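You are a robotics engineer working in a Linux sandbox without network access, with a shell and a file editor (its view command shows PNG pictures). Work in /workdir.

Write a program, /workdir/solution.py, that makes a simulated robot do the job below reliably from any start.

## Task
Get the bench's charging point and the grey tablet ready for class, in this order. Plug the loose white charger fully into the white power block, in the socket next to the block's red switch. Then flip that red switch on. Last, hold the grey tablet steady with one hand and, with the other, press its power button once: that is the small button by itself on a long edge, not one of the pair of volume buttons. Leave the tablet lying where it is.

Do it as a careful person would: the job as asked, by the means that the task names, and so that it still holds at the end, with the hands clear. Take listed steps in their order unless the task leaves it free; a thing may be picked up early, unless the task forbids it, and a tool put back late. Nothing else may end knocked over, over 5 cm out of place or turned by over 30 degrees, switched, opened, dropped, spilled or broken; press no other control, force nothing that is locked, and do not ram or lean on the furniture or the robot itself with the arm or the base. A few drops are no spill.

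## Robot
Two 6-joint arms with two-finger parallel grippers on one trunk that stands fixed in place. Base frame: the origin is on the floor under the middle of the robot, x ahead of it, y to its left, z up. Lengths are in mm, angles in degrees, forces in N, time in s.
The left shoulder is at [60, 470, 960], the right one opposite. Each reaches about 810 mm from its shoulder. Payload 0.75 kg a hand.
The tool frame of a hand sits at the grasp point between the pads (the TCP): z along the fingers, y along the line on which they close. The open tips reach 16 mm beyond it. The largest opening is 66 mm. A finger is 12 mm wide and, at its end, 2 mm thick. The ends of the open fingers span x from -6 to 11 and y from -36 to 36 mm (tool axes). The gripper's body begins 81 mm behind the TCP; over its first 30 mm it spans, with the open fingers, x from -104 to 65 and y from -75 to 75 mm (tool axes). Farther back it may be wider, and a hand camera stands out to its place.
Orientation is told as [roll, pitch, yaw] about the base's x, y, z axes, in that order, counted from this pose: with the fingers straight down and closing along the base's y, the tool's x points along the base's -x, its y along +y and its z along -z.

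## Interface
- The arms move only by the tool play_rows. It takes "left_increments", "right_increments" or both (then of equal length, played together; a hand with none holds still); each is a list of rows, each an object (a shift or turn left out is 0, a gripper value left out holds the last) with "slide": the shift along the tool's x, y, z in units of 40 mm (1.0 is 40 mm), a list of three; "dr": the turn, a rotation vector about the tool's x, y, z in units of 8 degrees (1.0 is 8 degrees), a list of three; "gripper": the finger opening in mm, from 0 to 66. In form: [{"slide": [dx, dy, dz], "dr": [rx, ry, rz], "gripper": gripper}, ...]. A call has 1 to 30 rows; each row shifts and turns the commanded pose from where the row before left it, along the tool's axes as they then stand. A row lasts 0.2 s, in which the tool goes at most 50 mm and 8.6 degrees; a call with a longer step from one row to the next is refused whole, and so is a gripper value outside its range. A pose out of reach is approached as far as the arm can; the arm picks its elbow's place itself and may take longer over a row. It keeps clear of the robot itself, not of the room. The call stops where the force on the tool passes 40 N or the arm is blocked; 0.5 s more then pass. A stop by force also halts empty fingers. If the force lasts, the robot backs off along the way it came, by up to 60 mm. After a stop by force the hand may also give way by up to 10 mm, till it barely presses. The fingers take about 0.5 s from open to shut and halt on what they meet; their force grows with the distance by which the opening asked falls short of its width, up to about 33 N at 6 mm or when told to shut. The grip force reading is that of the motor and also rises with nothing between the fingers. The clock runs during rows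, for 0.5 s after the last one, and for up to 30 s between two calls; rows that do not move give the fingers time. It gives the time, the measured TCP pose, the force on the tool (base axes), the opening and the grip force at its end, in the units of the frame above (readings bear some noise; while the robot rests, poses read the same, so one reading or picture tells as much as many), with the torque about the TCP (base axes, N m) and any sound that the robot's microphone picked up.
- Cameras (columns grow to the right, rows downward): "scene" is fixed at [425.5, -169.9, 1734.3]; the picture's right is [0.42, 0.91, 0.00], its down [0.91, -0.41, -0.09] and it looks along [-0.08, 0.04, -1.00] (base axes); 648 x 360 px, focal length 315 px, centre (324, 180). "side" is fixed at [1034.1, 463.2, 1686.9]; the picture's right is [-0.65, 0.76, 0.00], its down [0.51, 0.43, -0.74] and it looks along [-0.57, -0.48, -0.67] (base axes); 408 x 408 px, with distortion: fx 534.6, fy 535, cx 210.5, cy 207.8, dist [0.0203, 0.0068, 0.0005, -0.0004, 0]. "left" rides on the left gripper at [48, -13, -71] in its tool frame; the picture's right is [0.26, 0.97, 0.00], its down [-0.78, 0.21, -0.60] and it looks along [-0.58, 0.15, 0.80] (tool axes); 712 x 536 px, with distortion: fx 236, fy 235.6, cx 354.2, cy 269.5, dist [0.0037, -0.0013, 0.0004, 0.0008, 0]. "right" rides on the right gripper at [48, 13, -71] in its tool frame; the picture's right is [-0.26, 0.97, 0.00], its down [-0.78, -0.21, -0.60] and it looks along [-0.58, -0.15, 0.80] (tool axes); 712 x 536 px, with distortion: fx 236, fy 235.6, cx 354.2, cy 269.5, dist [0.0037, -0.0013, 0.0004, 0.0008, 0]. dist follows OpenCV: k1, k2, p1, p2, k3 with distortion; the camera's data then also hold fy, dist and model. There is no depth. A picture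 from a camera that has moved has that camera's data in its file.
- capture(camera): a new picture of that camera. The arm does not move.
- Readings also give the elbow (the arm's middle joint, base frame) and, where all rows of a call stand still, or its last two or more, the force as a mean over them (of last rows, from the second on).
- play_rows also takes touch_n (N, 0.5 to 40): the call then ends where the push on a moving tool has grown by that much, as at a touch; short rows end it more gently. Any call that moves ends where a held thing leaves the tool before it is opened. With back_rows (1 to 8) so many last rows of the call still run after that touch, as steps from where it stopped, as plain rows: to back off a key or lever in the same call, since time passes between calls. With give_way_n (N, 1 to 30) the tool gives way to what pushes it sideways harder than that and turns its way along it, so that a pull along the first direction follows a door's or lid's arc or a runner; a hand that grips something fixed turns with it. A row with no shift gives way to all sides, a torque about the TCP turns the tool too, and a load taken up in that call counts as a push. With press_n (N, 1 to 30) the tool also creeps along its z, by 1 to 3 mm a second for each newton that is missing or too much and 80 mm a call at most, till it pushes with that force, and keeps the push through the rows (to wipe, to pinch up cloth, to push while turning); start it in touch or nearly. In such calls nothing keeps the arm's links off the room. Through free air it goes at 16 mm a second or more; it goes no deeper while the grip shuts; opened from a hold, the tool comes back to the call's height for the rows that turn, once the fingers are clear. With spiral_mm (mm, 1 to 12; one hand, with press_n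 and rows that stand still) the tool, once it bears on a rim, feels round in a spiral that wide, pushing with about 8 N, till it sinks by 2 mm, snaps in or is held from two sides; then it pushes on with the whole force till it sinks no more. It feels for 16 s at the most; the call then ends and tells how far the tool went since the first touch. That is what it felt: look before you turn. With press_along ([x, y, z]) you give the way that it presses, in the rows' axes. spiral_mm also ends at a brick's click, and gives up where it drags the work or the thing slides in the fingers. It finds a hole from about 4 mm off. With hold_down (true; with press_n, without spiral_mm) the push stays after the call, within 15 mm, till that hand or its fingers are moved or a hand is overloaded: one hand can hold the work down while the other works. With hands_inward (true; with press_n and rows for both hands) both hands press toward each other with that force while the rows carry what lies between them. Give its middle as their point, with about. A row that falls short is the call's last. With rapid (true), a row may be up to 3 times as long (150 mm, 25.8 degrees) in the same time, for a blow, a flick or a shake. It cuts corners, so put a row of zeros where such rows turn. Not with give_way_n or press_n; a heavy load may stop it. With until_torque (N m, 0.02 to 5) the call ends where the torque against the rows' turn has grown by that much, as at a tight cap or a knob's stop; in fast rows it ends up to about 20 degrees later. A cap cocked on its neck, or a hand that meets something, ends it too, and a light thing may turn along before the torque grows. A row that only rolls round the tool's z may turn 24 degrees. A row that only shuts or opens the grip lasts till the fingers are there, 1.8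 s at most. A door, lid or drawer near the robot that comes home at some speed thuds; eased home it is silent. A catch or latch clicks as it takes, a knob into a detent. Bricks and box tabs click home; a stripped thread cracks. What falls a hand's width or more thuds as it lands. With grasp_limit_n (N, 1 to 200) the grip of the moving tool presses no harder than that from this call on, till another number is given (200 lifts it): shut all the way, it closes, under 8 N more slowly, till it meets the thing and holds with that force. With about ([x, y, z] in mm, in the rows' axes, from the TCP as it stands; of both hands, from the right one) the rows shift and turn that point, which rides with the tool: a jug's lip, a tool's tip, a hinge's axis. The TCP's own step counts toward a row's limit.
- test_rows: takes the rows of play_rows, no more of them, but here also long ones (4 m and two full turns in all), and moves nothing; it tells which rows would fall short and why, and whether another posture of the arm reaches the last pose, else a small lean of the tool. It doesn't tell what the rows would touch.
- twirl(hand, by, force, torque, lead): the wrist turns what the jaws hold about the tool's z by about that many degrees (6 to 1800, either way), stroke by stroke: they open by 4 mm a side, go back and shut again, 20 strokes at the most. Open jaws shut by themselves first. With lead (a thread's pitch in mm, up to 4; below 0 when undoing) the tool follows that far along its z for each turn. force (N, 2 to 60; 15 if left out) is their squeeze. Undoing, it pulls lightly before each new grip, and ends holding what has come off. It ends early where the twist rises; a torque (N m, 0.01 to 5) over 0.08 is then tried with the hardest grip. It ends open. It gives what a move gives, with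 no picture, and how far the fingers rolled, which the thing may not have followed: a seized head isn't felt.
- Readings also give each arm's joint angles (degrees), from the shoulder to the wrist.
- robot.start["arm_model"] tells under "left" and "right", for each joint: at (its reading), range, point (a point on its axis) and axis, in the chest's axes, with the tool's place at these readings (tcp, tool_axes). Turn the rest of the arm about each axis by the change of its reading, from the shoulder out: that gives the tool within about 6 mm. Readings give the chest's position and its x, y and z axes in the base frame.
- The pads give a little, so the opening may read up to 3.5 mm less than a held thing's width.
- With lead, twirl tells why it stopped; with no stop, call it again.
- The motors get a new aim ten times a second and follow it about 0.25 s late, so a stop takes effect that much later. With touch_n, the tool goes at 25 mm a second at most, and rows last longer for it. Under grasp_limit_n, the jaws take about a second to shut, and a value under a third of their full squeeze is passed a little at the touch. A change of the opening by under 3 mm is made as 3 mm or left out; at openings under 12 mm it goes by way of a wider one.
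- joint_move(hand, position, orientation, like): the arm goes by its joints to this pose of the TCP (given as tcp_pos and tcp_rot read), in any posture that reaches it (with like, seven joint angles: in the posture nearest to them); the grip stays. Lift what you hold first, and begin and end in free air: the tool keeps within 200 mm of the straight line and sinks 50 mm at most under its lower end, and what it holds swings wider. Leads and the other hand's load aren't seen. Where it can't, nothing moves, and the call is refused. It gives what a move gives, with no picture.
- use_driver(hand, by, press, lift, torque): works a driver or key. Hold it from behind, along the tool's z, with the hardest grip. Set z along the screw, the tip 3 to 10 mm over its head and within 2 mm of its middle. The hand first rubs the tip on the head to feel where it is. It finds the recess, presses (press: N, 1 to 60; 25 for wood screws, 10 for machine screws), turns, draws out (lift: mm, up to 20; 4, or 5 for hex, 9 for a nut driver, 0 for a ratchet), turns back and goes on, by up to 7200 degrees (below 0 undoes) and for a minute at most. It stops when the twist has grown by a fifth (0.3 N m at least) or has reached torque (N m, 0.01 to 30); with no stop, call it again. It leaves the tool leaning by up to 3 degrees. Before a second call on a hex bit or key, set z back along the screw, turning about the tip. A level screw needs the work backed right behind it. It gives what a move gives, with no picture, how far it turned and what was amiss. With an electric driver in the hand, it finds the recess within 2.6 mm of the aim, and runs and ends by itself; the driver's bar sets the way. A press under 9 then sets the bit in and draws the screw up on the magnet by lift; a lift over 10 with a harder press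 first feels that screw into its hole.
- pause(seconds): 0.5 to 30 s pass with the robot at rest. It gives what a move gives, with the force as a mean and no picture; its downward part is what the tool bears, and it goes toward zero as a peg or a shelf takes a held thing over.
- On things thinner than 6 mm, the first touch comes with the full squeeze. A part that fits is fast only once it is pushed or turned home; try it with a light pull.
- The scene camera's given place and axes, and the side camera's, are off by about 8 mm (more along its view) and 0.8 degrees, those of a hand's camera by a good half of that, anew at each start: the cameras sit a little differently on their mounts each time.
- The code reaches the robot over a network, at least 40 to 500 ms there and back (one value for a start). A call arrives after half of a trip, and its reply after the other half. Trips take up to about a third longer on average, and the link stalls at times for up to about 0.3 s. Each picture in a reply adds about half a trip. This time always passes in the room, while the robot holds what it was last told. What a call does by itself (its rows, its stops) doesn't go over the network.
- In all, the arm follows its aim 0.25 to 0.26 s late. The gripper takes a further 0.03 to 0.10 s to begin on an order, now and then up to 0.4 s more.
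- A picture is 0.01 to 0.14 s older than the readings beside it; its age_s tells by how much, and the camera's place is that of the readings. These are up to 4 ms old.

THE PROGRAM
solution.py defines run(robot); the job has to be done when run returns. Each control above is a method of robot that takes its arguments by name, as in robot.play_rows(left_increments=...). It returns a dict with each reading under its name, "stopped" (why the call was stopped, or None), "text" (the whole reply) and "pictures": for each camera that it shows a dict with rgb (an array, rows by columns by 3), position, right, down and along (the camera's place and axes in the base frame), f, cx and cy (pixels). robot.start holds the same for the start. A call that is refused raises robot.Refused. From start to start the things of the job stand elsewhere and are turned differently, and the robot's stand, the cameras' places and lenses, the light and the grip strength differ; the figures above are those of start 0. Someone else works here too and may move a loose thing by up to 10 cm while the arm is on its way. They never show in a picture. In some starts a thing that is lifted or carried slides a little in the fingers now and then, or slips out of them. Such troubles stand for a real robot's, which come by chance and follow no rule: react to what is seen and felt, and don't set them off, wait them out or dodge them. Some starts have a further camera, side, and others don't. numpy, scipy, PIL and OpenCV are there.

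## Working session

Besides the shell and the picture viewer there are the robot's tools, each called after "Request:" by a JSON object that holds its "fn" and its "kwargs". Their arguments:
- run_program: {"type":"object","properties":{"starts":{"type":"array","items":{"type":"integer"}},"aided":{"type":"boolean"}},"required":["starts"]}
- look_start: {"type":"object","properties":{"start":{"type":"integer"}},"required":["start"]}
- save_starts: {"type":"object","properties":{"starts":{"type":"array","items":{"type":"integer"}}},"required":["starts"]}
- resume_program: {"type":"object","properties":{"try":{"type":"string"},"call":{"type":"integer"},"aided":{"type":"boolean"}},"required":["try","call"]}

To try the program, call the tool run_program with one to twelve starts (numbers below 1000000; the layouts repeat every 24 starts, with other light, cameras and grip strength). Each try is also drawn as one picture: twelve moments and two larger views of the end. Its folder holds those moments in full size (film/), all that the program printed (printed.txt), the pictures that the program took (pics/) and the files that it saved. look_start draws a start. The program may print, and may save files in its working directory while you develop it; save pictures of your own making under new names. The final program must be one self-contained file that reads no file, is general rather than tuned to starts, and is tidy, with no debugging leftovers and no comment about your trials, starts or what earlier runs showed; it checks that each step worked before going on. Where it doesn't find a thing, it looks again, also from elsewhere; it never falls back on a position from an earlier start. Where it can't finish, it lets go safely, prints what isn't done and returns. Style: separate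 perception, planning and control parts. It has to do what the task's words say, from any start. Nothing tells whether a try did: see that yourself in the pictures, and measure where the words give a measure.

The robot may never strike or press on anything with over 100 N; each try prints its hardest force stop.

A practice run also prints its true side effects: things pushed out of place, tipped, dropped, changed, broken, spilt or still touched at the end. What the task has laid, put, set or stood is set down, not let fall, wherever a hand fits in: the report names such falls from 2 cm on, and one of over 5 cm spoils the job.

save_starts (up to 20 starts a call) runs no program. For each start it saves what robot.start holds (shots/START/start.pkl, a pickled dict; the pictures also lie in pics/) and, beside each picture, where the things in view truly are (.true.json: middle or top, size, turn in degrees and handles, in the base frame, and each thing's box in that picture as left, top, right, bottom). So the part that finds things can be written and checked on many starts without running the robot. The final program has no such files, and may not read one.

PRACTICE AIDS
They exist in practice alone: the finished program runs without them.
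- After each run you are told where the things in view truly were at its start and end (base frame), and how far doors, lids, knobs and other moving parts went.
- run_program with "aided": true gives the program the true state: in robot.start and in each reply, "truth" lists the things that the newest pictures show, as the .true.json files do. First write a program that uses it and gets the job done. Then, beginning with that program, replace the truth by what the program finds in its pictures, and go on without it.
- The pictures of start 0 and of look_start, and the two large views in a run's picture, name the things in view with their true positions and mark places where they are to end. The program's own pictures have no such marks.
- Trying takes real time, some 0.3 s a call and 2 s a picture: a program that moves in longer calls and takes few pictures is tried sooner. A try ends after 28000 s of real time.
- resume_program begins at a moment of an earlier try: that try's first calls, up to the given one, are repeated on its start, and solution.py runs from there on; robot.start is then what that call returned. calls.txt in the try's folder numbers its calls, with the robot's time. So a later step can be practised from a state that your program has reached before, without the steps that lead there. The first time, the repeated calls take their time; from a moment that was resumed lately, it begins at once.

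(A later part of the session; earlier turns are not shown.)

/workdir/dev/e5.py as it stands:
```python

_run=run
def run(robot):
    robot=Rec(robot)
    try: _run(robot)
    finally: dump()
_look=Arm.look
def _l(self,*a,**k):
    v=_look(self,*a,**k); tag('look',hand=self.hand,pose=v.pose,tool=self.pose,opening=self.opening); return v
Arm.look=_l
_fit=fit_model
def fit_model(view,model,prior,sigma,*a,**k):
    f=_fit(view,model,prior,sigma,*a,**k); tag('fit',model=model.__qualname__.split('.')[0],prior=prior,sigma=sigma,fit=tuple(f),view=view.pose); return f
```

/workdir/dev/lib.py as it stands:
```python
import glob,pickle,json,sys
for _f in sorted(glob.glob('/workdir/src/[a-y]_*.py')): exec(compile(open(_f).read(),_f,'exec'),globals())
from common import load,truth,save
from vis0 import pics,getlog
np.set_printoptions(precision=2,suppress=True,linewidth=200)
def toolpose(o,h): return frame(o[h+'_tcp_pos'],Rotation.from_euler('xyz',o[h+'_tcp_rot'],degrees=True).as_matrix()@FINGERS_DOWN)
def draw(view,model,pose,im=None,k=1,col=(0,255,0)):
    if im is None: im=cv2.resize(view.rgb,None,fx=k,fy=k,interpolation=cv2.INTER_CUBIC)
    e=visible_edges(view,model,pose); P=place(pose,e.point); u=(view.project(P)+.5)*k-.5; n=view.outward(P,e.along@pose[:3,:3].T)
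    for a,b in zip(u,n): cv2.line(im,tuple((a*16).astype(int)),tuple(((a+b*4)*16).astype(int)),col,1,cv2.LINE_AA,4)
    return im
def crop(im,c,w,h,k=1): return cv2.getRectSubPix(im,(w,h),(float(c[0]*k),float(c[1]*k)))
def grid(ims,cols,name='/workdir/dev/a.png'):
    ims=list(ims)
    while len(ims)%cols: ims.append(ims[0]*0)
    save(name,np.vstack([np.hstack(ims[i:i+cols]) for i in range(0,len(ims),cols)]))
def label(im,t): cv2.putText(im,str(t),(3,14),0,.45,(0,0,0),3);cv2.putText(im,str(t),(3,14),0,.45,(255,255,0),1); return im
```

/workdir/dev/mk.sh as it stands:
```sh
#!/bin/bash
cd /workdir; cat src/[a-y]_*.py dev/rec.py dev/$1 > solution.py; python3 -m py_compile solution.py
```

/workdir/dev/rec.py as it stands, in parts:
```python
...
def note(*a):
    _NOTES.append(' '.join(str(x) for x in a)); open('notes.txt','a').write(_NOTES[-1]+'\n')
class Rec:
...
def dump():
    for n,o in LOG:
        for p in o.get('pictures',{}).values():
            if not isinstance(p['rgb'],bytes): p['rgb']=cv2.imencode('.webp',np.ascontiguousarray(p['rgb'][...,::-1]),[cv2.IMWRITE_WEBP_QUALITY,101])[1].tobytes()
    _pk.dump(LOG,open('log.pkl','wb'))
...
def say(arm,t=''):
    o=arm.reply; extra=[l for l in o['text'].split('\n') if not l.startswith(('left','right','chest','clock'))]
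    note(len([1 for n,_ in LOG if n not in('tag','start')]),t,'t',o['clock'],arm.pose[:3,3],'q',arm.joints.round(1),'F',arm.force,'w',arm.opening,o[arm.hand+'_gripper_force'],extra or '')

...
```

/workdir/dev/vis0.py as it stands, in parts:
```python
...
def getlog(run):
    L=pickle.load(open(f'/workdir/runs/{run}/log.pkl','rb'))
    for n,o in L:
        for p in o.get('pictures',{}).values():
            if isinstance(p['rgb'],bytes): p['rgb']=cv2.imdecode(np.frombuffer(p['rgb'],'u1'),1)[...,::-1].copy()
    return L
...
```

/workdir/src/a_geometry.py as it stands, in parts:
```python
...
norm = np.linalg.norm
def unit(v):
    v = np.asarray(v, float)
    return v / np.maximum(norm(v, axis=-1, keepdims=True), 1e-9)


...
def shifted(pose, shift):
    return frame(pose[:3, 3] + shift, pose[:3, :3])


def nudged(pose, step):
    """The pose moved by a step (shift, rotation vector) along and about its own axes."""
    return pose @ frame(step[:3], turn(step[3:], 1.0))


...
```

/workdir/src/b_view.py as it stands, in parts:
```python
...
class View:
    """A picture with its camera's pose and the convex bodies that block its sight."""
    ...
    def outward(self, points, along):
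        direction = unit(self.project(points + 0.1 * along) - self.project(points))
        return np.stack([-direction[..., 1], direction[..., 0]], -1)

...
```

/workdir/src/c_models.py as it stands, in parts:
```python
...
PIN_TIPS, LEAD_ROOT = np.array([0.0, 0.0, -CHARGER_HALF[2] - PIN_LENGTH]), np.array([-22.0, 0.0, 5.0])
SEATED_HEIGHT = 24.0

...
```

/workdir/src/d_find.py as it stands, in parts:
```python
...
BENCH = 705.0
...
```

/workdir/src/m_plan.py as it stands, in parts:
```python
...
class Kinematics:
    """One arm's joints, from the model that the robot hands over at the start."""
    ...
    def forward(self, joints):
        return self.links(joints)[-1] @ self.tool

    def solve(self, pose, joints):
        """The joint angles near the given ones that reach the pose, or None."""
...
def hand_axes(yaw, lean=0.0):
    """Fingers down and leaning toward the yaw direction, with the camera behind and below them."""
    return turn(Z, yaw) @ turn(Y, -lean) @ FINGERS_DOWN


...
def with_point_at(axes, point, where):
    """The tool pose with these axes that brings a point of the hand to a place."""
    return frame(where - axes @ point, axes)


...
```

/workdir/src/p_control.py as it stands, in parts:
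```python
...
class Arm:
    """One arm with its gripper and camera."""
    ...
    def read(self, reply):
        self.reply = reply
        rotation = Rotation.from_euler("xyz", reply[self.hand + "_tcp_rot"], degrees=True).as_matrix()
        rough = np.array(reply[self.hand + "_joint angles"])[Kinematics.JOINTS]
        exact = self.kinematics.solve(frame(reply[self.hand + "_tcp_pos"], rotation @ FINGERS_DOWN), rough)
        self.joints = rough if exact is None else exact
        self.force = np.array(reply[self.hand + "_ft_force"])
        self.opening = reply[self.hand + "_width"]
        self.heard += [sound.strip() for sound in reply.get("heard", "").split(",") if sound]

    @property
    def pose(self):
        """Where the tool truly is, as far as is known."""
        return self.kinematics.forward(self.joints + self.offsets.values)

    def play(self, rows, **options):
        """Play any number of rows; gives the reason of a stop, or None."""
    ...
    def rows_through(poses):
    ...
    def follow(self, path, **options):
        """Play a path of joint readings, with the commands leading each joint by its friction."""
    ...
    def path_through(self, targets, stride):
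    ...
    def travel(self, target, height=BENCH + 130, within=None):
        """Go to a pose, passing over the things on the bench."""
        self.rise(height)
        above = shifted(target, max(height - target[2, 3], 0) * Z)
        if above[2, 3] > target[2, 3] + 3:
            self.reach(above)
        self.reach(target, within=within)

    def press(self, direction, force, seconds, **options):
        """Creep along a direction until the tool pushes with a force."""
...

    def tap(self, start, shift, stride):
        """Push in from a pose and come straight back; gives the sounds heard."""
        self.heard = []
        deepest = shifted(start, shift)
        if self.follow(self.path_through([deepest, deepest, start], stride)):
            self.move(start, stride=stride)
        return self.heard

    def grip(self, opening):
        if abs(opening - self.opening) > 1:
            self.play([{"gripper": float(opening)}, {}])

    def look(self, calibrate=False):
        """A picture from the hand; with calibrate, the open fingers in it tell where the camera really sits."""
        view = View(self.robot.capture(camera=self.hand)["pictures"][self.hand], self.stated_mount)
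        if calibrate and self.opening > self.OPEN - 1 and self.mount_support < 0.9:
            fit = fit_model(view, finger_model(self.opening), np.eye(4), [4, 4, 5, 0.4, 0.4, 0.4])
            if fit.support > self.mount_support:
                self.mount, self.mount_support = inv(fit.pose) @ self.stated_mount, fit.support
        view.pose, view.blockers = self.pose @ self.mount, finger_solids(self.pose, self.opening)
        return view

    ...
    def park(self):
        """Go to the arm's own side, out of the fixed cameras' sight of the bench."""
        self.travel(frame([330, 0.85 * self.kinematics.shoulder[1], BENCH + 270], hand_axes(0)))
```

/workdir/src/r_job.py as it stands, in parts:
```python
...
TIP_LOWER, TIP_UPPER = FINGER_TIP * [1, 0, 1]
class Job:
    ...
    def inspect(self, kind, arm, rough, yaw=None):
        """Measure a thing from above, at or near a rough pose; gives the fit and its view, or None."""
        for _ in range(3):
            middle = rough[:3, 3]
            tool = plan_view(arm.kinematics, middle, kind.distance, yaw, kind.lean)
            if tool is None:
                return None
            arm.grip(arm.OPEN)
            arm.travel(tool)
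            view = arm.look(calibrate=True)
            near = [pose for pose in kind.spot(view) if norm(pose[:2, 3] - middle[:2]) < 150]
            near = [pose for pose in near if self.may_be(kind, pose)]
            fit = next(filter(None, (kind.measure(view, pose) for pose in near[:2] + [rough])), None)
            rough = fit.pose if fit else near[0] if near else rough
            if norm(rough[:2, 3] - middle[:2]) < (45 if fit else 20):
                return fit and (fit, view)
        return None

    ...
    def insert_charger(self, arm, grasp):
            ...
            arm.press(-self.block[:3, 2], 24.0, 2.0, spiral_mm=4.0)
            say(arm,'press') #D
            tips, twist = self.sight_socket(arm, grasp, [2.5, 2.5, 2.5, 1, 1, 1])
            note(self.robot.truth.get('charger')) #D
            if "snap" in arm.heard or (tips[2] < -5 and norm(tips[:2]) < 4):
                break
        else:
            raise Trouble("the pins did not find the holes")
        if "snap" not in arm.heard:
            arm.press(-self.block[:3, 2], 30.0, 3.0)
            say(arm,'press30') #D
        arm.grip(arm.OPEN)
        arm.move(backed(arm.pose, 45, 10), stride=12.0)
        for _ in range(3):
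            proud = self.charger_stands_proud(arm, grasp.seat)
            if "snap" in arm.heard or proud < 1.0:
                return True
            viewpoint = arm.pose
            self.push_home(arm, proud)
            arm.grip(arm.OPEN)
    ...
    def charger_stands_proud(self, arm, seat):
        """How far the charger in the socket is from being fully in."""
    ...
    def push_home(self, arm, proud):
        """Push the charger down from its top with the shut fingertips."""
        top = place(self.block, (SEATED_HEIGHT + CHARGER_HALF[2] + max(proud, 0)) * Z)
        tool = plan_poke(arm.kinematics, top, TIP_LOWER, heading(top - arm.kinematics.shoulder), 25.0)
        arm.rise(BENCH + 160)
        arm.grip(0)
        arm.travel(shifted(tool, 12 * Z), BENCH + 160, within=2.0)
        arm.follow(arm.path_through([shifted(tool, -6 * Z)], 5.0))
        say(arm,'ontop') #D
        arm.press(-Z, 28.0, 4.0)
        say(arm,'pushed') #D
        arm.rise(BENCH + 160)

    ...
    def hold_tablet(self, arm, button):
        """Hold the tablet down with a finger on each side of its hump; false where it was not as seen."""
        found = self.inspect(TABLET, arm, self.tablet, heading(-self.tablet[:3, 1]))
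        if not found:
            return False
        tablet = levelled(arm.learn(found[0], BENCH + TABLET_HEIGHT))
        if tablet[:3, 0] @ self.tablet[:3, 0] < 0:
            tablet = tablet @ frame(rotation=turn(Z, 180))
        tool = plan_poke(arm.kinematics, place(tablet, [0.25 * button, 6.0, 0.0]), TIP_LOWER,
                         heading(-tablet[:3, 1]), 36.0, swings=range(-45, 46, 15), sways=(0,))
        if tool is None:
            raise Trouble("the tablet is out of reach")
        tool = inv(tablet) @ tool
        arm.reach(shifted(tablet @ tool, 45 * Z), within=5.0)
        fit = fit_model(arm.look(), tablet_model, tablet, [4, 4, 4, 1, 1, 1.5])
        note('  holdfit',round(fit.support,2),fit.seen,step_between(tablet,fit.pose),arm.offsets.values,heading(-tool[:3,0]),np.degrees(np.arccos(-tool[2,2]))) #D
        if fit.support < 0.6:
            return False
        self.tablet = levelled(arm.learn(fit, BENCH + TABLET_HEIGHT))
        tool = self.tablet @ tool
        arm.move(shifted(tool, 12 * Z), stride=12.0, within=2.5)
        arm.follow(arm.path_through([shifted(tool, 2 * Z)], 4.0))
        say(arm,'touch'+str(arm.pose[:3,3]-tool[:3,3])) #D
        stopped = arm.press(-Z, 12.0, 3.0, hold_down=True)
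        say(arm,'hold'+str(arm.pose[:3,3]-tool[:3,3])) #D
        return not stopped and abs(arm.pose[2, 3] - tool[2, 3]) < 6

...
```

View /workdir/dev/a.png

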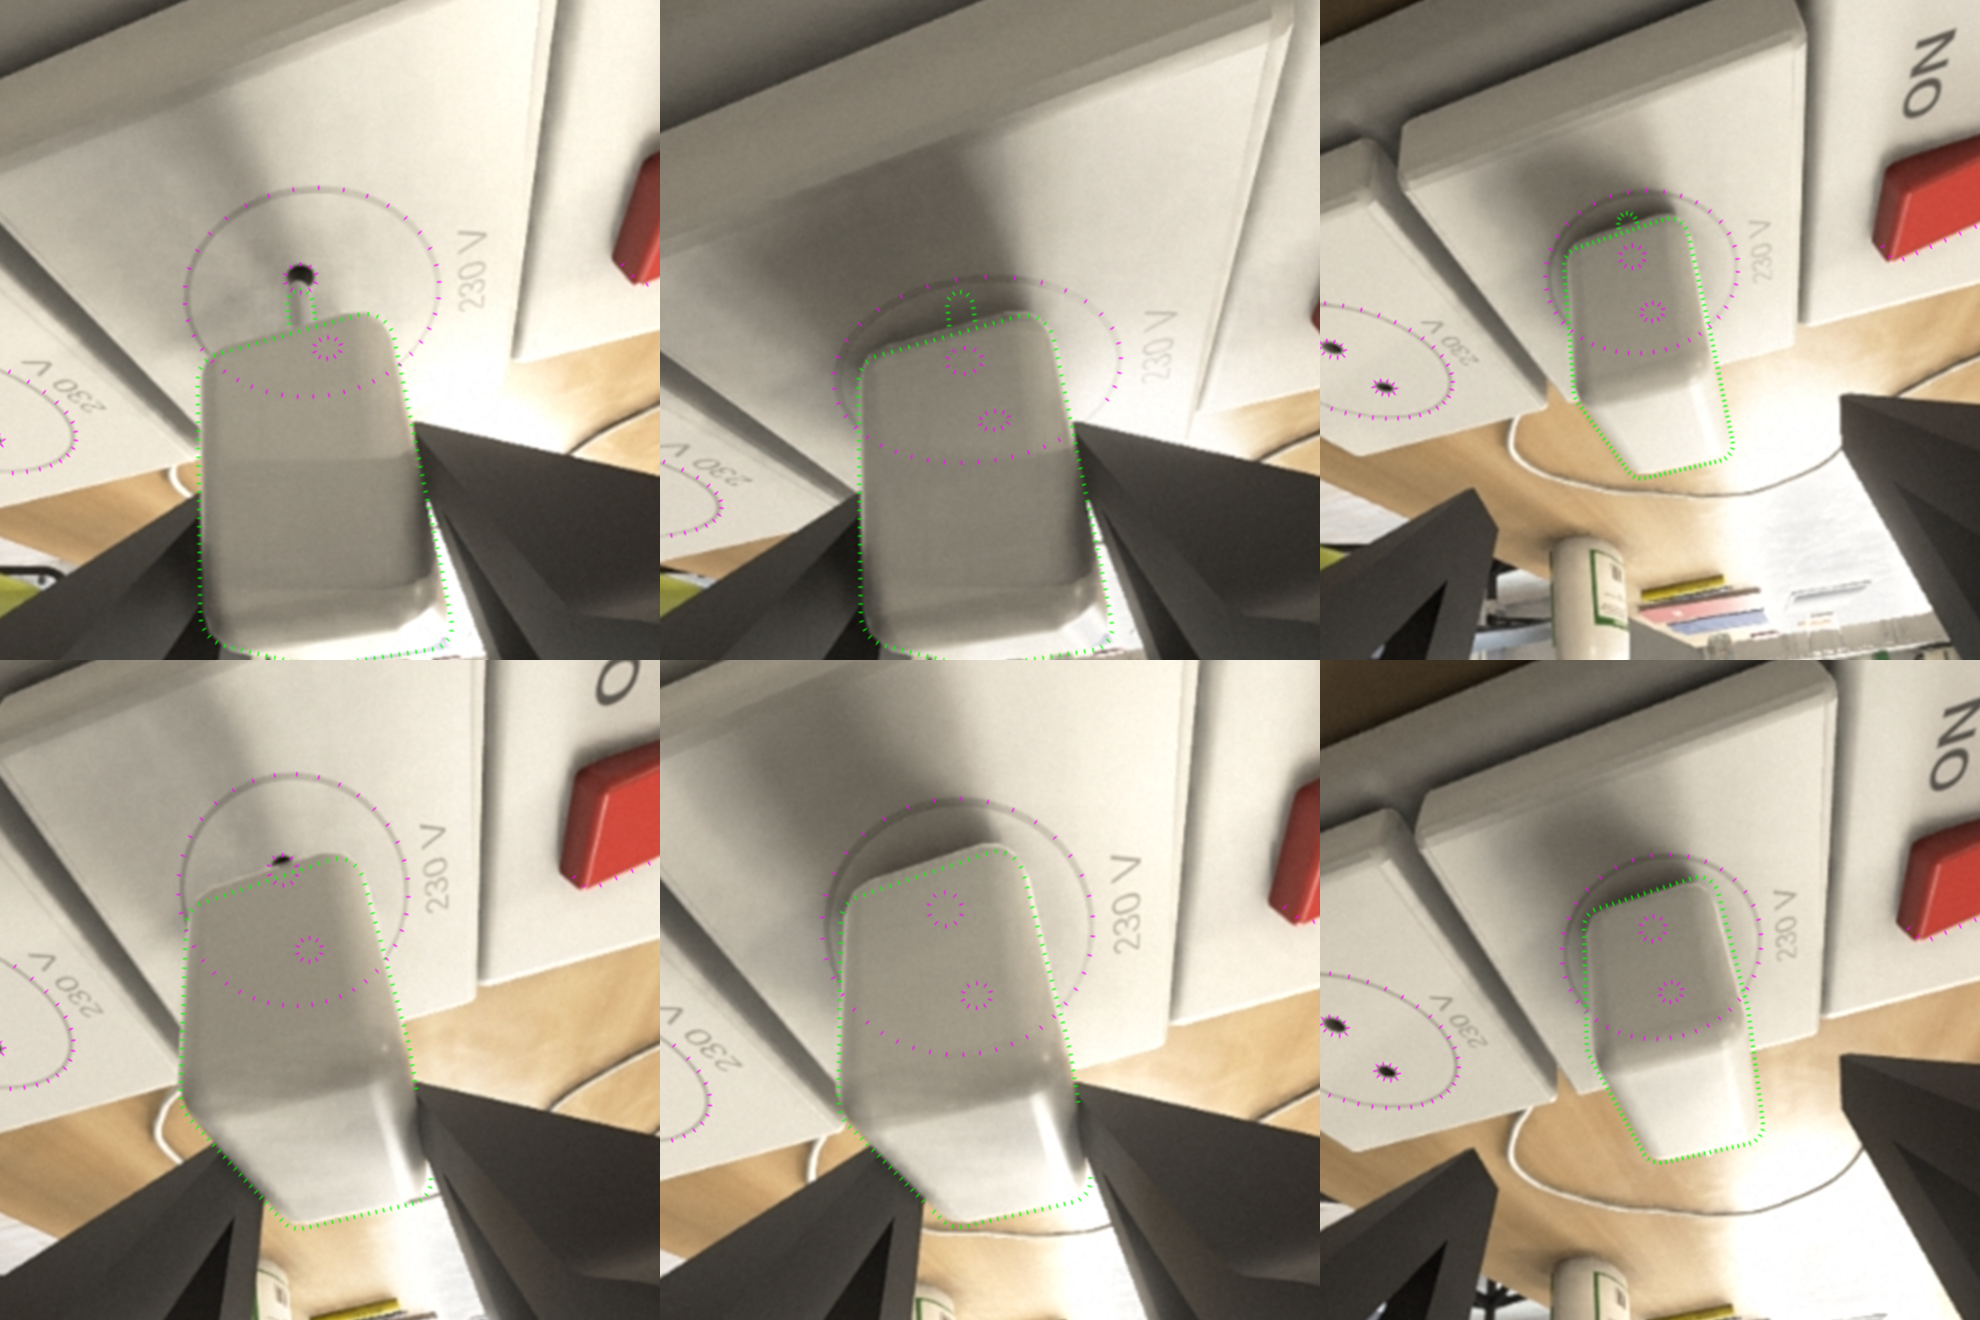

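```bash
cd /workdir/dev; cat > t20.py <<'E'
from show import *
def jac(K,q):
    links=K.links(q); tool=links[-1]@K.tool
    axes=np.einsum("nij,nj->ni",links[:,:3,:3],K.axes); pts=np.einsum("nij,nj->ni",links[:,:3,:3],K.points)+links[:,:3,3]
    return np.hstack([np.cross(axes,tool[:3,3]-pts)/1000,axes]).T
for run in sys.argv[1:]:
  L=getlog(run); st=L[0][1]
  for h in('right','left'):
    K=Kinematics(st,h); cmd=toolpose(st,h); D=[];T=[]
    for n,o in L:
        if n!='play_rows': continue
        if 'press_n' in o['args'] or o['stopped']: 
            if h+'_increments' in o['args']:
                q=K.solve(toolpose(o,h),np.array(o[h+'_joint angles'])[K.JOINTS]); w=np.r_[o[h+'_ft_force'],o[h+'_wrist_torque']]
                print('   end of',o['clock'],o['args'].get('press_n'),'tau',jac(K,q).T@w); break
            continue
        if h+'_increments' not in o['args']: continue
        for r in o['args'][h+'_increments']: cmd=nudged(cmd,np.r_[np.array(r.get('slide',[0,0,0]))*40,np.array(r.get('dr',[0,0,0]))*8])
        q=K.solve(toolpose(o,h),np.array(o[h+'_joint angles'])[K.JOINTS]); qc=K.solve(cmd,q)
        w=np.r_[o[h+'_ft_force'],o[h+'_wrist_torque']]
        D.append(qc-q); T.append(jac(K,q).T@w)
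    D=np.array(D);T=np.array(T)
    if len(D)<6: continue
    print(run,h,len(D))
    for j in range(6):
        a=np.polyfit(D[:,j],T[:,j],1); print('  ',j,'Nm/deg',a.round(3),'res',np.std(T[:,j]-np.polyval(a,D[:,j])).round(2),'range',D[:,j].min().round(2),D[:,j].max().round(2))
E
python3 t20.py 013_start0 016_start0 015_start0
```

```text
   end of 68.8 None tau [ 2.22  2.41  5.07 -0.13  4.    0.02]
013_start0 right 29
   0 Nm/deg [-2.15  0.11] res 1.39 range -0.49 0.69
   1 Nm/deg [-1.51 -1.23] res 5.33 range -1.65 10.73
   2 Nm/deg [-3.52 -0.33] res 4.02 range -1.44 3.26
   3 Nm/deg [-0.4   0.27] res 0.83 range -5.65 1.12
   4 Nm/deg [-0.27  0.31] res 3.04 range -1.1 0.82
   5 Nm/deg [-0.07 -0.  ] res 0.08 range -1.04 0.76
   end of 77.9 24.0 tau [ 2.8   6.55  8.46 -0.18  5.67 -0.03]
016_start0 right 29
   0 Nm/deg [-0.83  0.01] res 1.45 range -0.49 0.33
   1 Nm/deg [-0.35  0.82] res 2.41 range -2.7 1.01
   2 Nm/deg [-4.1   0.92] res 3.39 range -1.29 1.15
   3 Nm/deg [-0.01 -0.09] res 0.38 range -0.37 1.55
   4 Nm/deg [2.27 0.49] res 3.53 range -0.87 0.48
   5 Nm/deg [-0.02 -0.01] res 0.05 range -1.22 0.73
   end of 151.6 12.0 tau [ 1.39 -3.6   2.04 -0.03  1.87  0.34]
016_start0 left 7
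   0 Nm/deg [-3.27 -0.66] res 0.87 range -0.54 -0.04
   1 Nm/deg [-1.54 -0.53] res 0.86 range -2.16 0.43
   2 Nm/deg [-5.06  1.69] res 2.52 range -0.25 0.83
   3 Nm/deg [-0.76 -0.51] res 0.27 range -0.96 0.02
   4 Nm/deg [-6.18 -1.8 ] res 1.44 range -0.55 0.08
   5 Nm/deg [0.08 0.01] res 0.04 range -0.58 0.37
   end of 25.3 8 tau [-0.58 -8.32 -3.76  0.47  1.24 -0.15]
015_start0 left 7
   0 Nm/deg [-1.84 -0.22] res 0.64 range -0.33 0.06
   1 Nm/deg [-2.35 -1.33] res 1.83 range -1.2 3.13
   2 Nm/deg [-7.36  1.22] res 1.67 range -0.24 0.86
   3 Nm/deg [-0.64 -0.16] res 0.25 range -0.94 0.31
   4 Nm/deg [-4.19 -0.98] res 0.64 range -0.76 0.24
   5 Nm/deg [-0.08 -0.1 ] res 0.1 range -0.69 1.14
```

```bash
cd /workdir/dev; cat > e7.py <<'E'

def run(robot):
    robot=Rec(robot); R=Arm(robot,'right'); Lf=Arm(robot,'left'); Lf.park(); R.grip(0)
    for p,yaw,lean in (((400,-300),20,5),((420,-250),80,35),((560,-130),35,30),((380,-330),-50,30),((560,-150),100,35)):
        tool=with_point_at(hand_axes(yaw,lean),TIP_LOWER,np.array([*p,BENCH]))
        R.travel(shifted(tool,25*Z),within=3)
        K=R.kinematics; cmd=K.forward(R.joints+R.slack); base=tool
        for off in ((0,0,-5),(0,0,-15),(0,0,-30),(0,0,-45),(-15,0,-45),(-15,-15,-45),(0,-15,-30),(10,10,-30),(0,0,-15),(0,0,25)):
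            goal=shifted(base,np.array(off,float)); mid=shifted(cmd,(goal[:3,3]-cmd[:3,3])/2)
            st=R.play(R.rows_through([cmd,mid,goal])+[{},{}]); cmd=goal
            if st: note('stop'); break
            say(R,str(off)+str(K.solve(goal,R.joints)-R.joints))
        R.slack=np.zeros(6)
    R.park(); dump()
E
./mk.sh e7.py
```

```text
(no output)
```

Request:
{"fn": "run_program", "kwargs": {"starts": [0]}}

```text
start 0: the program ran to its end; ended at 79 s after 38 calls; force stops 5, the hardest at 48 N; side effects: none; picture: runs/017_start0/film.png
truly, at the start (base frame, mm): charger middle [291.0, -62.0, 736.0], turned -65.0 degrees; desk socket middle [627.0, -285.0, 746.0], turned -90.0 degrees; power block switch middle [547.0, -280.0, 748.0], turned to -12.0 degrees (shut -12.0, open 12.0); tablet middle [340.0, 70.0, 710.0], turned 90.0 degrees; grey tablet power button middle [418.0, 2.0, 712.0], slid to -0.0 (shut 0.0, open 0.0); charging plug middle [465.0, 51.0, 708.0], turned 0.0 degrees; charging lead middle [452.0, -59.0, 711.0]
truly, at the end (base frame, mm): charger middle [291.0, -62.0, 736.0], turned -65.0 degrees; desk socket middle [627.0, -285.0, 746.0], turned -90.0 degrees; power block switch middle [547.0, -280.0, 748.0], turned to -12.0 degrees (shut -12.0, open 12.0); tablet middle [340.0, 70.0, 710.0], turned 90.0 degrees; grey tablet power button middle [418.0, 2.0, 712.0], slid to -0.0 (shut 0.0, open 0.0); tablet middle [510.0, 565.0, 710.0], turned 176.0 degrees
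truly, parts that move: power block switch turns from -12 (shut) to 12 (open) degrees: -12 at the start, -12 to -12 on the way, -12 at the end; grey tablet power button slides from 0 (shut) to 0 (open) mm: -0 at the start, -0 to -0 on the way, -0 at the end; spray bottle trigger turns from 0 (shut) to 20 (open) degrees: -0 at the start, -0 to -0 on the way, -0 at the end
```

```bash
cd /workdir; cat runs/$(ls runs | tail -1)/notes.txt | cut -c1-170
```

```text
5 (0, 0, -5)[ 0.04  0.77 -0.15  0.21  0.06 -0.24] t 10.7 [ 408.8 -297.1  722.3] q [ 26.7  33.4 115.5  -1.6  25.5   8.2] F [-4.1 -1.5  6.2] w 0.0 25.2 
stop
10 (0, 0, -5)[-0.05  0.85 -0.31 -0.12 -0.01 -0.22] t 22.2 [ 420.6 -251.9  723.8] q [  17.2   37.9  117.7   79.9   31.2 -135.8] F [-8.2 -3.8  8.3] w 0.0 0.0 ['stops so far
11 (0, 0, -15)[ 0.14  1.61 -0.4   0.85 -0.46 -1.  ] t 23.9 [ 421.6 -251.9  719. ] q [  17.    38.9  117.3   80.9   31.5 -137.5] F [-20.7 -12.5  27.3] w 0.0 0.1 ['stops so
stop
18 (0, 0, -5)[-0.    1.56 -1.15 -0.69  0.38  0.82] t 36.8 [ 558.8 -129.9  729.3] q [34.1 52.3 78.2  2.1 18.7 -3. ] F [-14.6  -9.6   6.5] w 0.0 0.0 ['stops so far: 2, the 
19 (0, 0, -15)[-0.01  1.79 -1.4  -0.73  0.5   0.86] t 38.4 [ 558.7 -129.9  720.6] q [34.1 53.5 78.   2.2 17.7 -3.1] F [-16.1  -9.9   9.6] w 0.0 0.0 ['stops so far: 2, the
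stop
25 (0, 0, -5)[ 0.12  1.4  -0.31 -0.58 -0.03  0.93] t 50.7 [ 381.  -327.8  726. ] q [ 40.3  34.1 122.8 -56.   36.8 140.1] F [-10.5  -6.   15.3] w 0.0 0.1 ['stops so far: 3
stop
33 (0, 0, -5)[-0.14  1.28 -0.32  0.06 -0.37 -0.27] t 67.5 [ 561.7 -150.4  730. ] q [ 21.6  64.4  54.1  40.4  60.3 -99. ] F [-21.7  -8.2   7.4] w 0.0 0.1 ['stops so far: 4
34 (0, 0, -15)[-0.14  1.45 -0.93 -0.11 -0.05  0.22] t 69.1 [ 560.6 -150.8  718.9] q [  21.6   65.6   53.9   40.8   59.5 -100. ] F [-18.2  -6.    7.3] w 0.0 0.0 ['stops so
35 (0, 0, -30)[-0.09  2.69 -0.62 -0.24 -0.38 -1.21] t 70.8 [ 566.6 -148.2  718.5] q [ 21.6  66.5  52.2  41.3  59.2 -99.2] F [-23.2  -9.4  20.4] w 0.0 0.1 ['stops so far: 
stop
```

```bash
cd /workdir; python3 - <<'E'
p='src/p_control.py'; s=open(p).read()
s=s.replace('''        self.heard += [sound.strip() for sound in reply.get("heard", "").split(",") if sound]
''','''        self.listen(reply)

    def listen(self, reply):
        self.heard += [sound.strip() for sound in (reply.get("heard") or "").split(",") if sound]
''')
s=s.replace('''        view = View(self.robot.capture(camera=self.hand)["pictures"][self.hand], self.stated_mount)
''','''        reply = self.robot.capture(camera=self.hand)
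        self.listen(reply)
        view = View(reply["pictures"][self.hand], self.stated_mount)
''')
s=s.replace('''    def tap(self''','''    def bear_down(self, force, seconds, **options):
        """Push straight down on what the tool touches.

        It is mostly the shoulder that gives, so the command has to swing about it, or the tool would skid outward.
        """
        lever = self.pose[:3, 3] - self.kinematics.shoulder
        return self.press(unit(np.cross(np.cross(Z, lever), lever)), force, seconds, **options)

    def tap(self''')
open(p,'w').write(s)
p='src/r_job.py'; s=open(p).read()
s=s.replace("stopped = arm.press(-Z, 12.0, 3.0, hold_down=True)","stopped = arm.bear_down(12.0, 3.0, hold_down=True)")
s=s.replace('''        if "snap" not in arm.heard:
            arm.press(-self.block[:3, 2], 30.0, 3.0)
            say(arm,'press30') #D
''','')
s=s.replace('''        for _ in range(3):
            proud = self.charger_stands_proud(arm, grasp.seat)
            if "snap" in arm.heard or proud < 1.0:
                return True''','''        for pushes in range(4):
            proud = self.charger_stands_proud(arm, grasp.seat)
            if "snap" in arm.heard or (pushes >= 2 and proud < 1.0):
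                return True''')
s=s.replace('''        arm.follow(arm.path_through([shifted(tool, -6 * Z)], 5.0))
        say(arm,'ontop') #D
        arm.press(-Z, 28.0, 4.0)''','''        arm.follow(arm.path_through([shifted(tool, -2 * Z)], 5.0))
        say(arm,'ontop') #D
        arm.bear_down(26.0, 3.0)''')
open(p,'w').write(s)
p='src/c_models.py'; s=open(p).read()
s=s.replace("SEATED_HEIGHT = 24.0","SEATED_HEIGHT = 23.5")
open(p,'w').write(s)
E
python3 -c "
import numpy as np
Z=np.array([0,0,1.]);l=np.array([500,0,-240.]);d=np.cross(np.cross(Z,l),l);print(d/np.linalg.norm(d))"
dev/mk.sh e5.py
```

```text
[-0.43273107  0.         -0.90152306]
```

Request:
{"fn": "run_program", "kwargs": {"starts": [1,3,10,12], "aided": true}}

```text
start 1: the program ran to its end; ended at 268 s after 156 calls; force stops 0; side effects: none; picture: runs/018_start1/film.png
truly, at the start (base frame, mm): charger middle [296.0, -56.0, 736.0], turned -150.0 degrees; desk socket middle [627.0, -285.0, 746.0], turned -90.0 degrees; power block switch middle [547.0, -280.0, 748.0], turned to -12.0 degrees (shut -12.0, open 12.0); tablet middle [340.0, 70.0, 710.0], turned 90.0 degrees; grey tablet power button middle [418.0, 2.0, 712.0], slid to -0.0 (shut 0.0, open 0.0); charging plug middle [465.0, 51.0, 708.0], turned 0.0 degrees; charging lead middle [501.0, -76.0, 711.0]; spray bottle trigger middle [780.0, 13.0, 930.0], turned to -0.0 degrees (shut 0.0, open 20.0)
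truly, at the end (base frame, mm): charger middle [627.0, -284.0, 774.0], turned 90.0 degrees; desk socket middle [627.0, -285.0, 746.0], turned -90.0 degrees; power block switch middle [547.0, -280.0, 748.0], turned to 12.0 degrees (shut -12.0, open 12.0); tablet middle [341.0, 68.0, 710.0], turned 91.0 degrees; grey tablet power button middle [420.0, 1.0, 712.0], slid to -0.0 (shut 0.0, open 0.0); tablet middle [510.0, 565.0, 710.0], turned 176.0 degrees; charging lead middle [573.0, -140.0, 719.0]
truly, parts that move: power block switch turns from -12 (shut) to 12 (open) degrees: -12 at the start, -12 to 12 on the way, 12 at the end; grey tablet power button slides from 0 (shut) to 0 (open) mm: -0 at the start, -0 to -0 on the way, -0 at the end; spray bottle trigger turns from 0 (shut) to 20 (open) degrees: -0 at the start, -0 to -0 on the way, -0 at the end; grey tablet volume up button slides from 0 (shut) to 0 (open) mm: -0 at the start, -0 to -0 on the way, -0 at the end; grey tablet volume down button slides from 0 (shut) to 0 (open) mm: -0 at the start, -0 to -0 on the way, -0 at the end

start 3: the program crashed; ended at 141 s after 98 calls; force stops 0; side effects: none; picture: runs/018_start3/film.png
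truly, at the start (base frame, mm): charger middle [350.0, -7.0, 736.0], turned 3.0 degrees; desk socket middle [577.0, -235.0, 746.0], turned -90.0 degrees; power block switch middle [497.0, -230.0, 748.0], turned to -12.0 degrees (shut -12.0, open 12.0); tablet middle [290.0, 120.0, 710.0], turned 90.0 degrees; charging plug middle [415.0, 101.0, 708.0], turned 0.0 degrees; charging lead middle [444.0, 14.0, 710.0]; spray bottle trigger middle [730.0, 63.0, 930.0], turned to -0.0 degrees (shut 0.0, open 20.0); spray bottle middle [730.0, 100.0, 840.0], turned 90.0 degrees
truly, at the end (base frame, mm): charger middle [577.0, -233.0, 773.0], turned -90.0 degrees; desk socket middle [577.0, -235.0, 746.0], turned -90.0 degrees; power block switch middle [497.0, -230.0, 748.0], turned to -12.0 degrees (shut -12.0, open 12.0); tablet middle [290.0, 120.0, 710.0], turned 90.0 degrees; charging lead middle [523.0, -22.0, 713.0]; spray bottle trigger middle [730.0, 63.0, 930.0], turned to -0.0 degrees (shut 0.0, open 20.0); tablet middle [460.0, 615.0, 710.0], turned 176.0 degrees; spray bottle middle [730.0, 100.0, 840.0], turned 90.0 degrees; charging plug middle [415.0, 101.0, 708.0], turned 0.0 degrees; highlighter middle [671.0, 315.0, 713.0], turned 95.0 degrees; pen middle [680.0, 375.0, 710.0], turned -4.0 degrees; notebook middle [675.0, 500.0, 711.0], turned -93.0 degrees
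truly, parts that move: power block switch turns from -12 (shut) to 12 (open) degrees: -12 at the start, -12 to -12 on the way, -12 at the end; spray bottle trigger turns from 0 (shut) to 20 (open) degrees: -0 at the start, -0 to -0 on the way, -0 at the end; grey tablet power button slides from 0 (shut) to 0 (open) mm: -0 at the start, -0 to -0 on the way, -0 at the end; grey tablet volume down button slides from 0 (shut) to 0 (open) mm: -0 at the start, -0 to -0 on the way, -0 at the end; grey tablet volume up button slides from 0 (shut) to 0 (open) mm: -0 at the start, -0 to -0 on the way, -0 at the end
Traceback (most recent call last):
  File "solution.py", line 1330, in run
    try: _run(robot)
         ~~~~^^^^^^^
  File "solution.py", line 1294, in run
    job.plug_in()
    ~~~~~~~~~~~^^
  File "solution.py", line 1012, in plug_in
    if grasp and self.insert_charger(arm, grasp):
                 ~~~~~~~~~~~~~~~~~~~^^^^^^^^^^^^
  File "solution.py", line 1114, in insert_charger
    raise Trouble("the charger did not go fully in")
<run_path>.Trouble: the charger did not go fully in

start 10: the program crashed; ended at 257 s after 150 calls; force stops 0; side effects: charger is still touched; picture: runs/018_start10/film.png
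truly, at the start (base frame, mm): charger middle [367.0, 49.0, 736.0], turned 112.0 degrees; desk socket middle [627.0, -185.0, 746.0], turned -90.0 degrees; power block switch middle [547.0, -180.0, 748.0], turned to -12.0 degrees (shut -12.0, open 12.0); tablet middle [340.0, 170.0, 710.0], turned 90.0 degrees; grey tablet power button middle [418.0, 102.0, 712.0], slid to -0.0 (shut 0.0, open 0.0); charging plug middle [465.0, 151.0, 708.0], turned 0.0 degrees; charging lead middle [539.0, 4.0, 711.0]
truly, at the end (base frame, mm): charger middle [638.0, -187.0, 788.0], turned 91.0 degrees; desk socket middle [627.0, -185.0, 746.0], turned -90.0 degrees; power block switch middle [547.0, -180.0, 748.0], turned to -12.0 degrees (shut -12.0, open 12.0); tablet middle [340.0, 170.0, 710.0], turned 90.0 degrees; charging lead middle [618.0, -42.0, 725.0]; spray bottle trigger middle [780.0, 113.0, 930.0], turned to -0.0 degrees (shut 0.0, open 20.0); spray bottle middle [780.0, 150.0, 840.0], turned 90.0 degrees; charging plug middle [465.0, 151.0, 708.0], turned 0.0 degrees; grey tablet volume down button middle [306.0, 102.0, 712.0], slid to -0.0 (shut 0.0, open 0.0); grey tablet volume up button middle [284.0, 102.0, 712.0], slid to -0.0 (shut 0.0, open 0.0); tablet middle [510.0, 665.0, 710.0], turned 176.0 degrees
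truly, parts that move: power block switch turns from -12 (shut) to 12 (open) degrees: -12 at the start, -12 to -12 on the way, -12 at the end; grey tablet power button slides from 0 (shut) to 0 (open) mm: -0 at the start, -0 to -0 on the way, -0 at the end; spray bottle trigger turns from 0 (shut) to 20 (open) degrees: -0 at the start, -0 to -0 on the way, -0 at the end; grey tablet volume down button slides from 0 (shut) to 0 (open) mm: -0 at the start, -0 to -0 on the way, -0 at the end; grey tablet volume up button slides from 0 (shut) to 0 (open) mm: -0 at the start, -0 to -0 on the way, -0 at the end
Traceback (most recent call last):
  File "solution.py", line 1330, in run
    try: _run(robot)
         ~~~~^^^^^^^
  File "solution.py", line 1294, in run
    job.plug_in()
    ~~~~~~~~~~~^^
  File "solution.py", line 1012, in plug_in
    if grasp and self.insert_charger(arm, grasp):
                 ~~~~~~~~~~~~~~~~~~~^^^^^^^^^^^^
  File "solution.py", line 1103, in insert_charger
    raise Trouble("the pins did not find the holes")
<run_path>.Trouble: the pins did not find the holes

start 12: the program crashed; ended at 53 s after 39 calls; force stops 1, the hardest at 40 N; side effects: charger is still touched; picture: runs/018_start12/film.png
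truly, at the start (base frame, mm): charger middle [320.0, 6.0, 736.0], turned 78.0 degrees; desk socket middle [627.0, -185.0, 746.0], turned -90.0 degrees; power block switch middle [547.0, -180.0, 748.0], turned to -12.0 degrees (shut -12.0, open 12.0); tablet middle [340.0, 170.0, 710.0], turned 90.0 degrees; charging plug middle [465.0, 151.0, 708.0], turned 0.0 degrees; charging lead middle [484.0, -35.0, 710.0]
truly, at the end (base frame, mm): charger middle [640.0, -184.0, 873.0], turned 91.0 degrees; desk socket middle [627.0, -185.0, 746.0], turned -90.0 degrees; power block switch middle [547.0, -180.0, 748.0], turned to -12.0 degrees (shut -12.0, open 12.0); tablet middle [340.0, 170.0, 710.0], turned 90.0 degrees; charging lead middle [587.0, -45.0, 739.0]; spray bottle trigger middle [780.0, 113.0, 930.0], turned to -0.0 degrees (shut 0.0, open 20.0); spray bottle middle [780.0, 150.0, 840.0], turned 90.0 degrees; charging plug middle [465.0, 151.0, 708.0], turned 0.0 degrees; tablet middle [510.0, 665.0, 710.0], turned 176.0 degrees
truly, parts that move: power block switch turns from -12 (shut) to 12 (open) degrees: -12 at the start, -12 to -12 on the way, -12 at the end; spray bottle trigger turns from 0 (shut) to 20 (open) degrees: -0 at the start, -0 to -0 on the way, -0 at the end; grey tablet volume down button slides from 0 (shut) to 0 (open) mm: -0 at the start, -0 to -0 on the way, -0 at the end; grey tablet volume up button slides from 0 (shut) to 0 (open) mm: -0 at the start, -0 to -0 on the way, -0 at the end; grey tablet power button slides from 0 (shut) to 0 (open) mm: -0 at the start, -0 to -0 on the way, -0 at the end
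Traceback (most recent call last):
  File "solution.py", line 1330, in run
    try: _run(robot)
         ~~~~^^^^^^^
  File "solution.py", line 1294, in run
    job.plug_in()
    ~~~~~~~~~~~^^
  File "solution.py", line 1012, in plug_in
    if grasp and self.insert_charger(arm, grasp):
                 ~~~~~~~~~~~~~~~~~~~^^^^^^^^^^^^
  File "solution.py", line 1093, in insert_charger
    arm.move(self.over_socket(grasp, 5), stride=8.0, within=1.2)
    ~~~~~~~~^^^^^^^^^^^^^^^^^^^^^^^^^^^^^^^^^^^^^^^^^^^^^^^^^^^^
  File "solution.py", line 850, in move
    if self.follow(self.path_through(targets, stride)):
                   ~~~~~~~~~~~~~~~~~^^^^^^^^^^^^^^^^^
  File "solution.py", line 840, in path_through
    raise Trouble(f"the {self.hand} hand cannot reach {target[:3, 3].round()}")
<run_path>.Trouble: the right hand cannot reach [ 626. -179.  809.]
```

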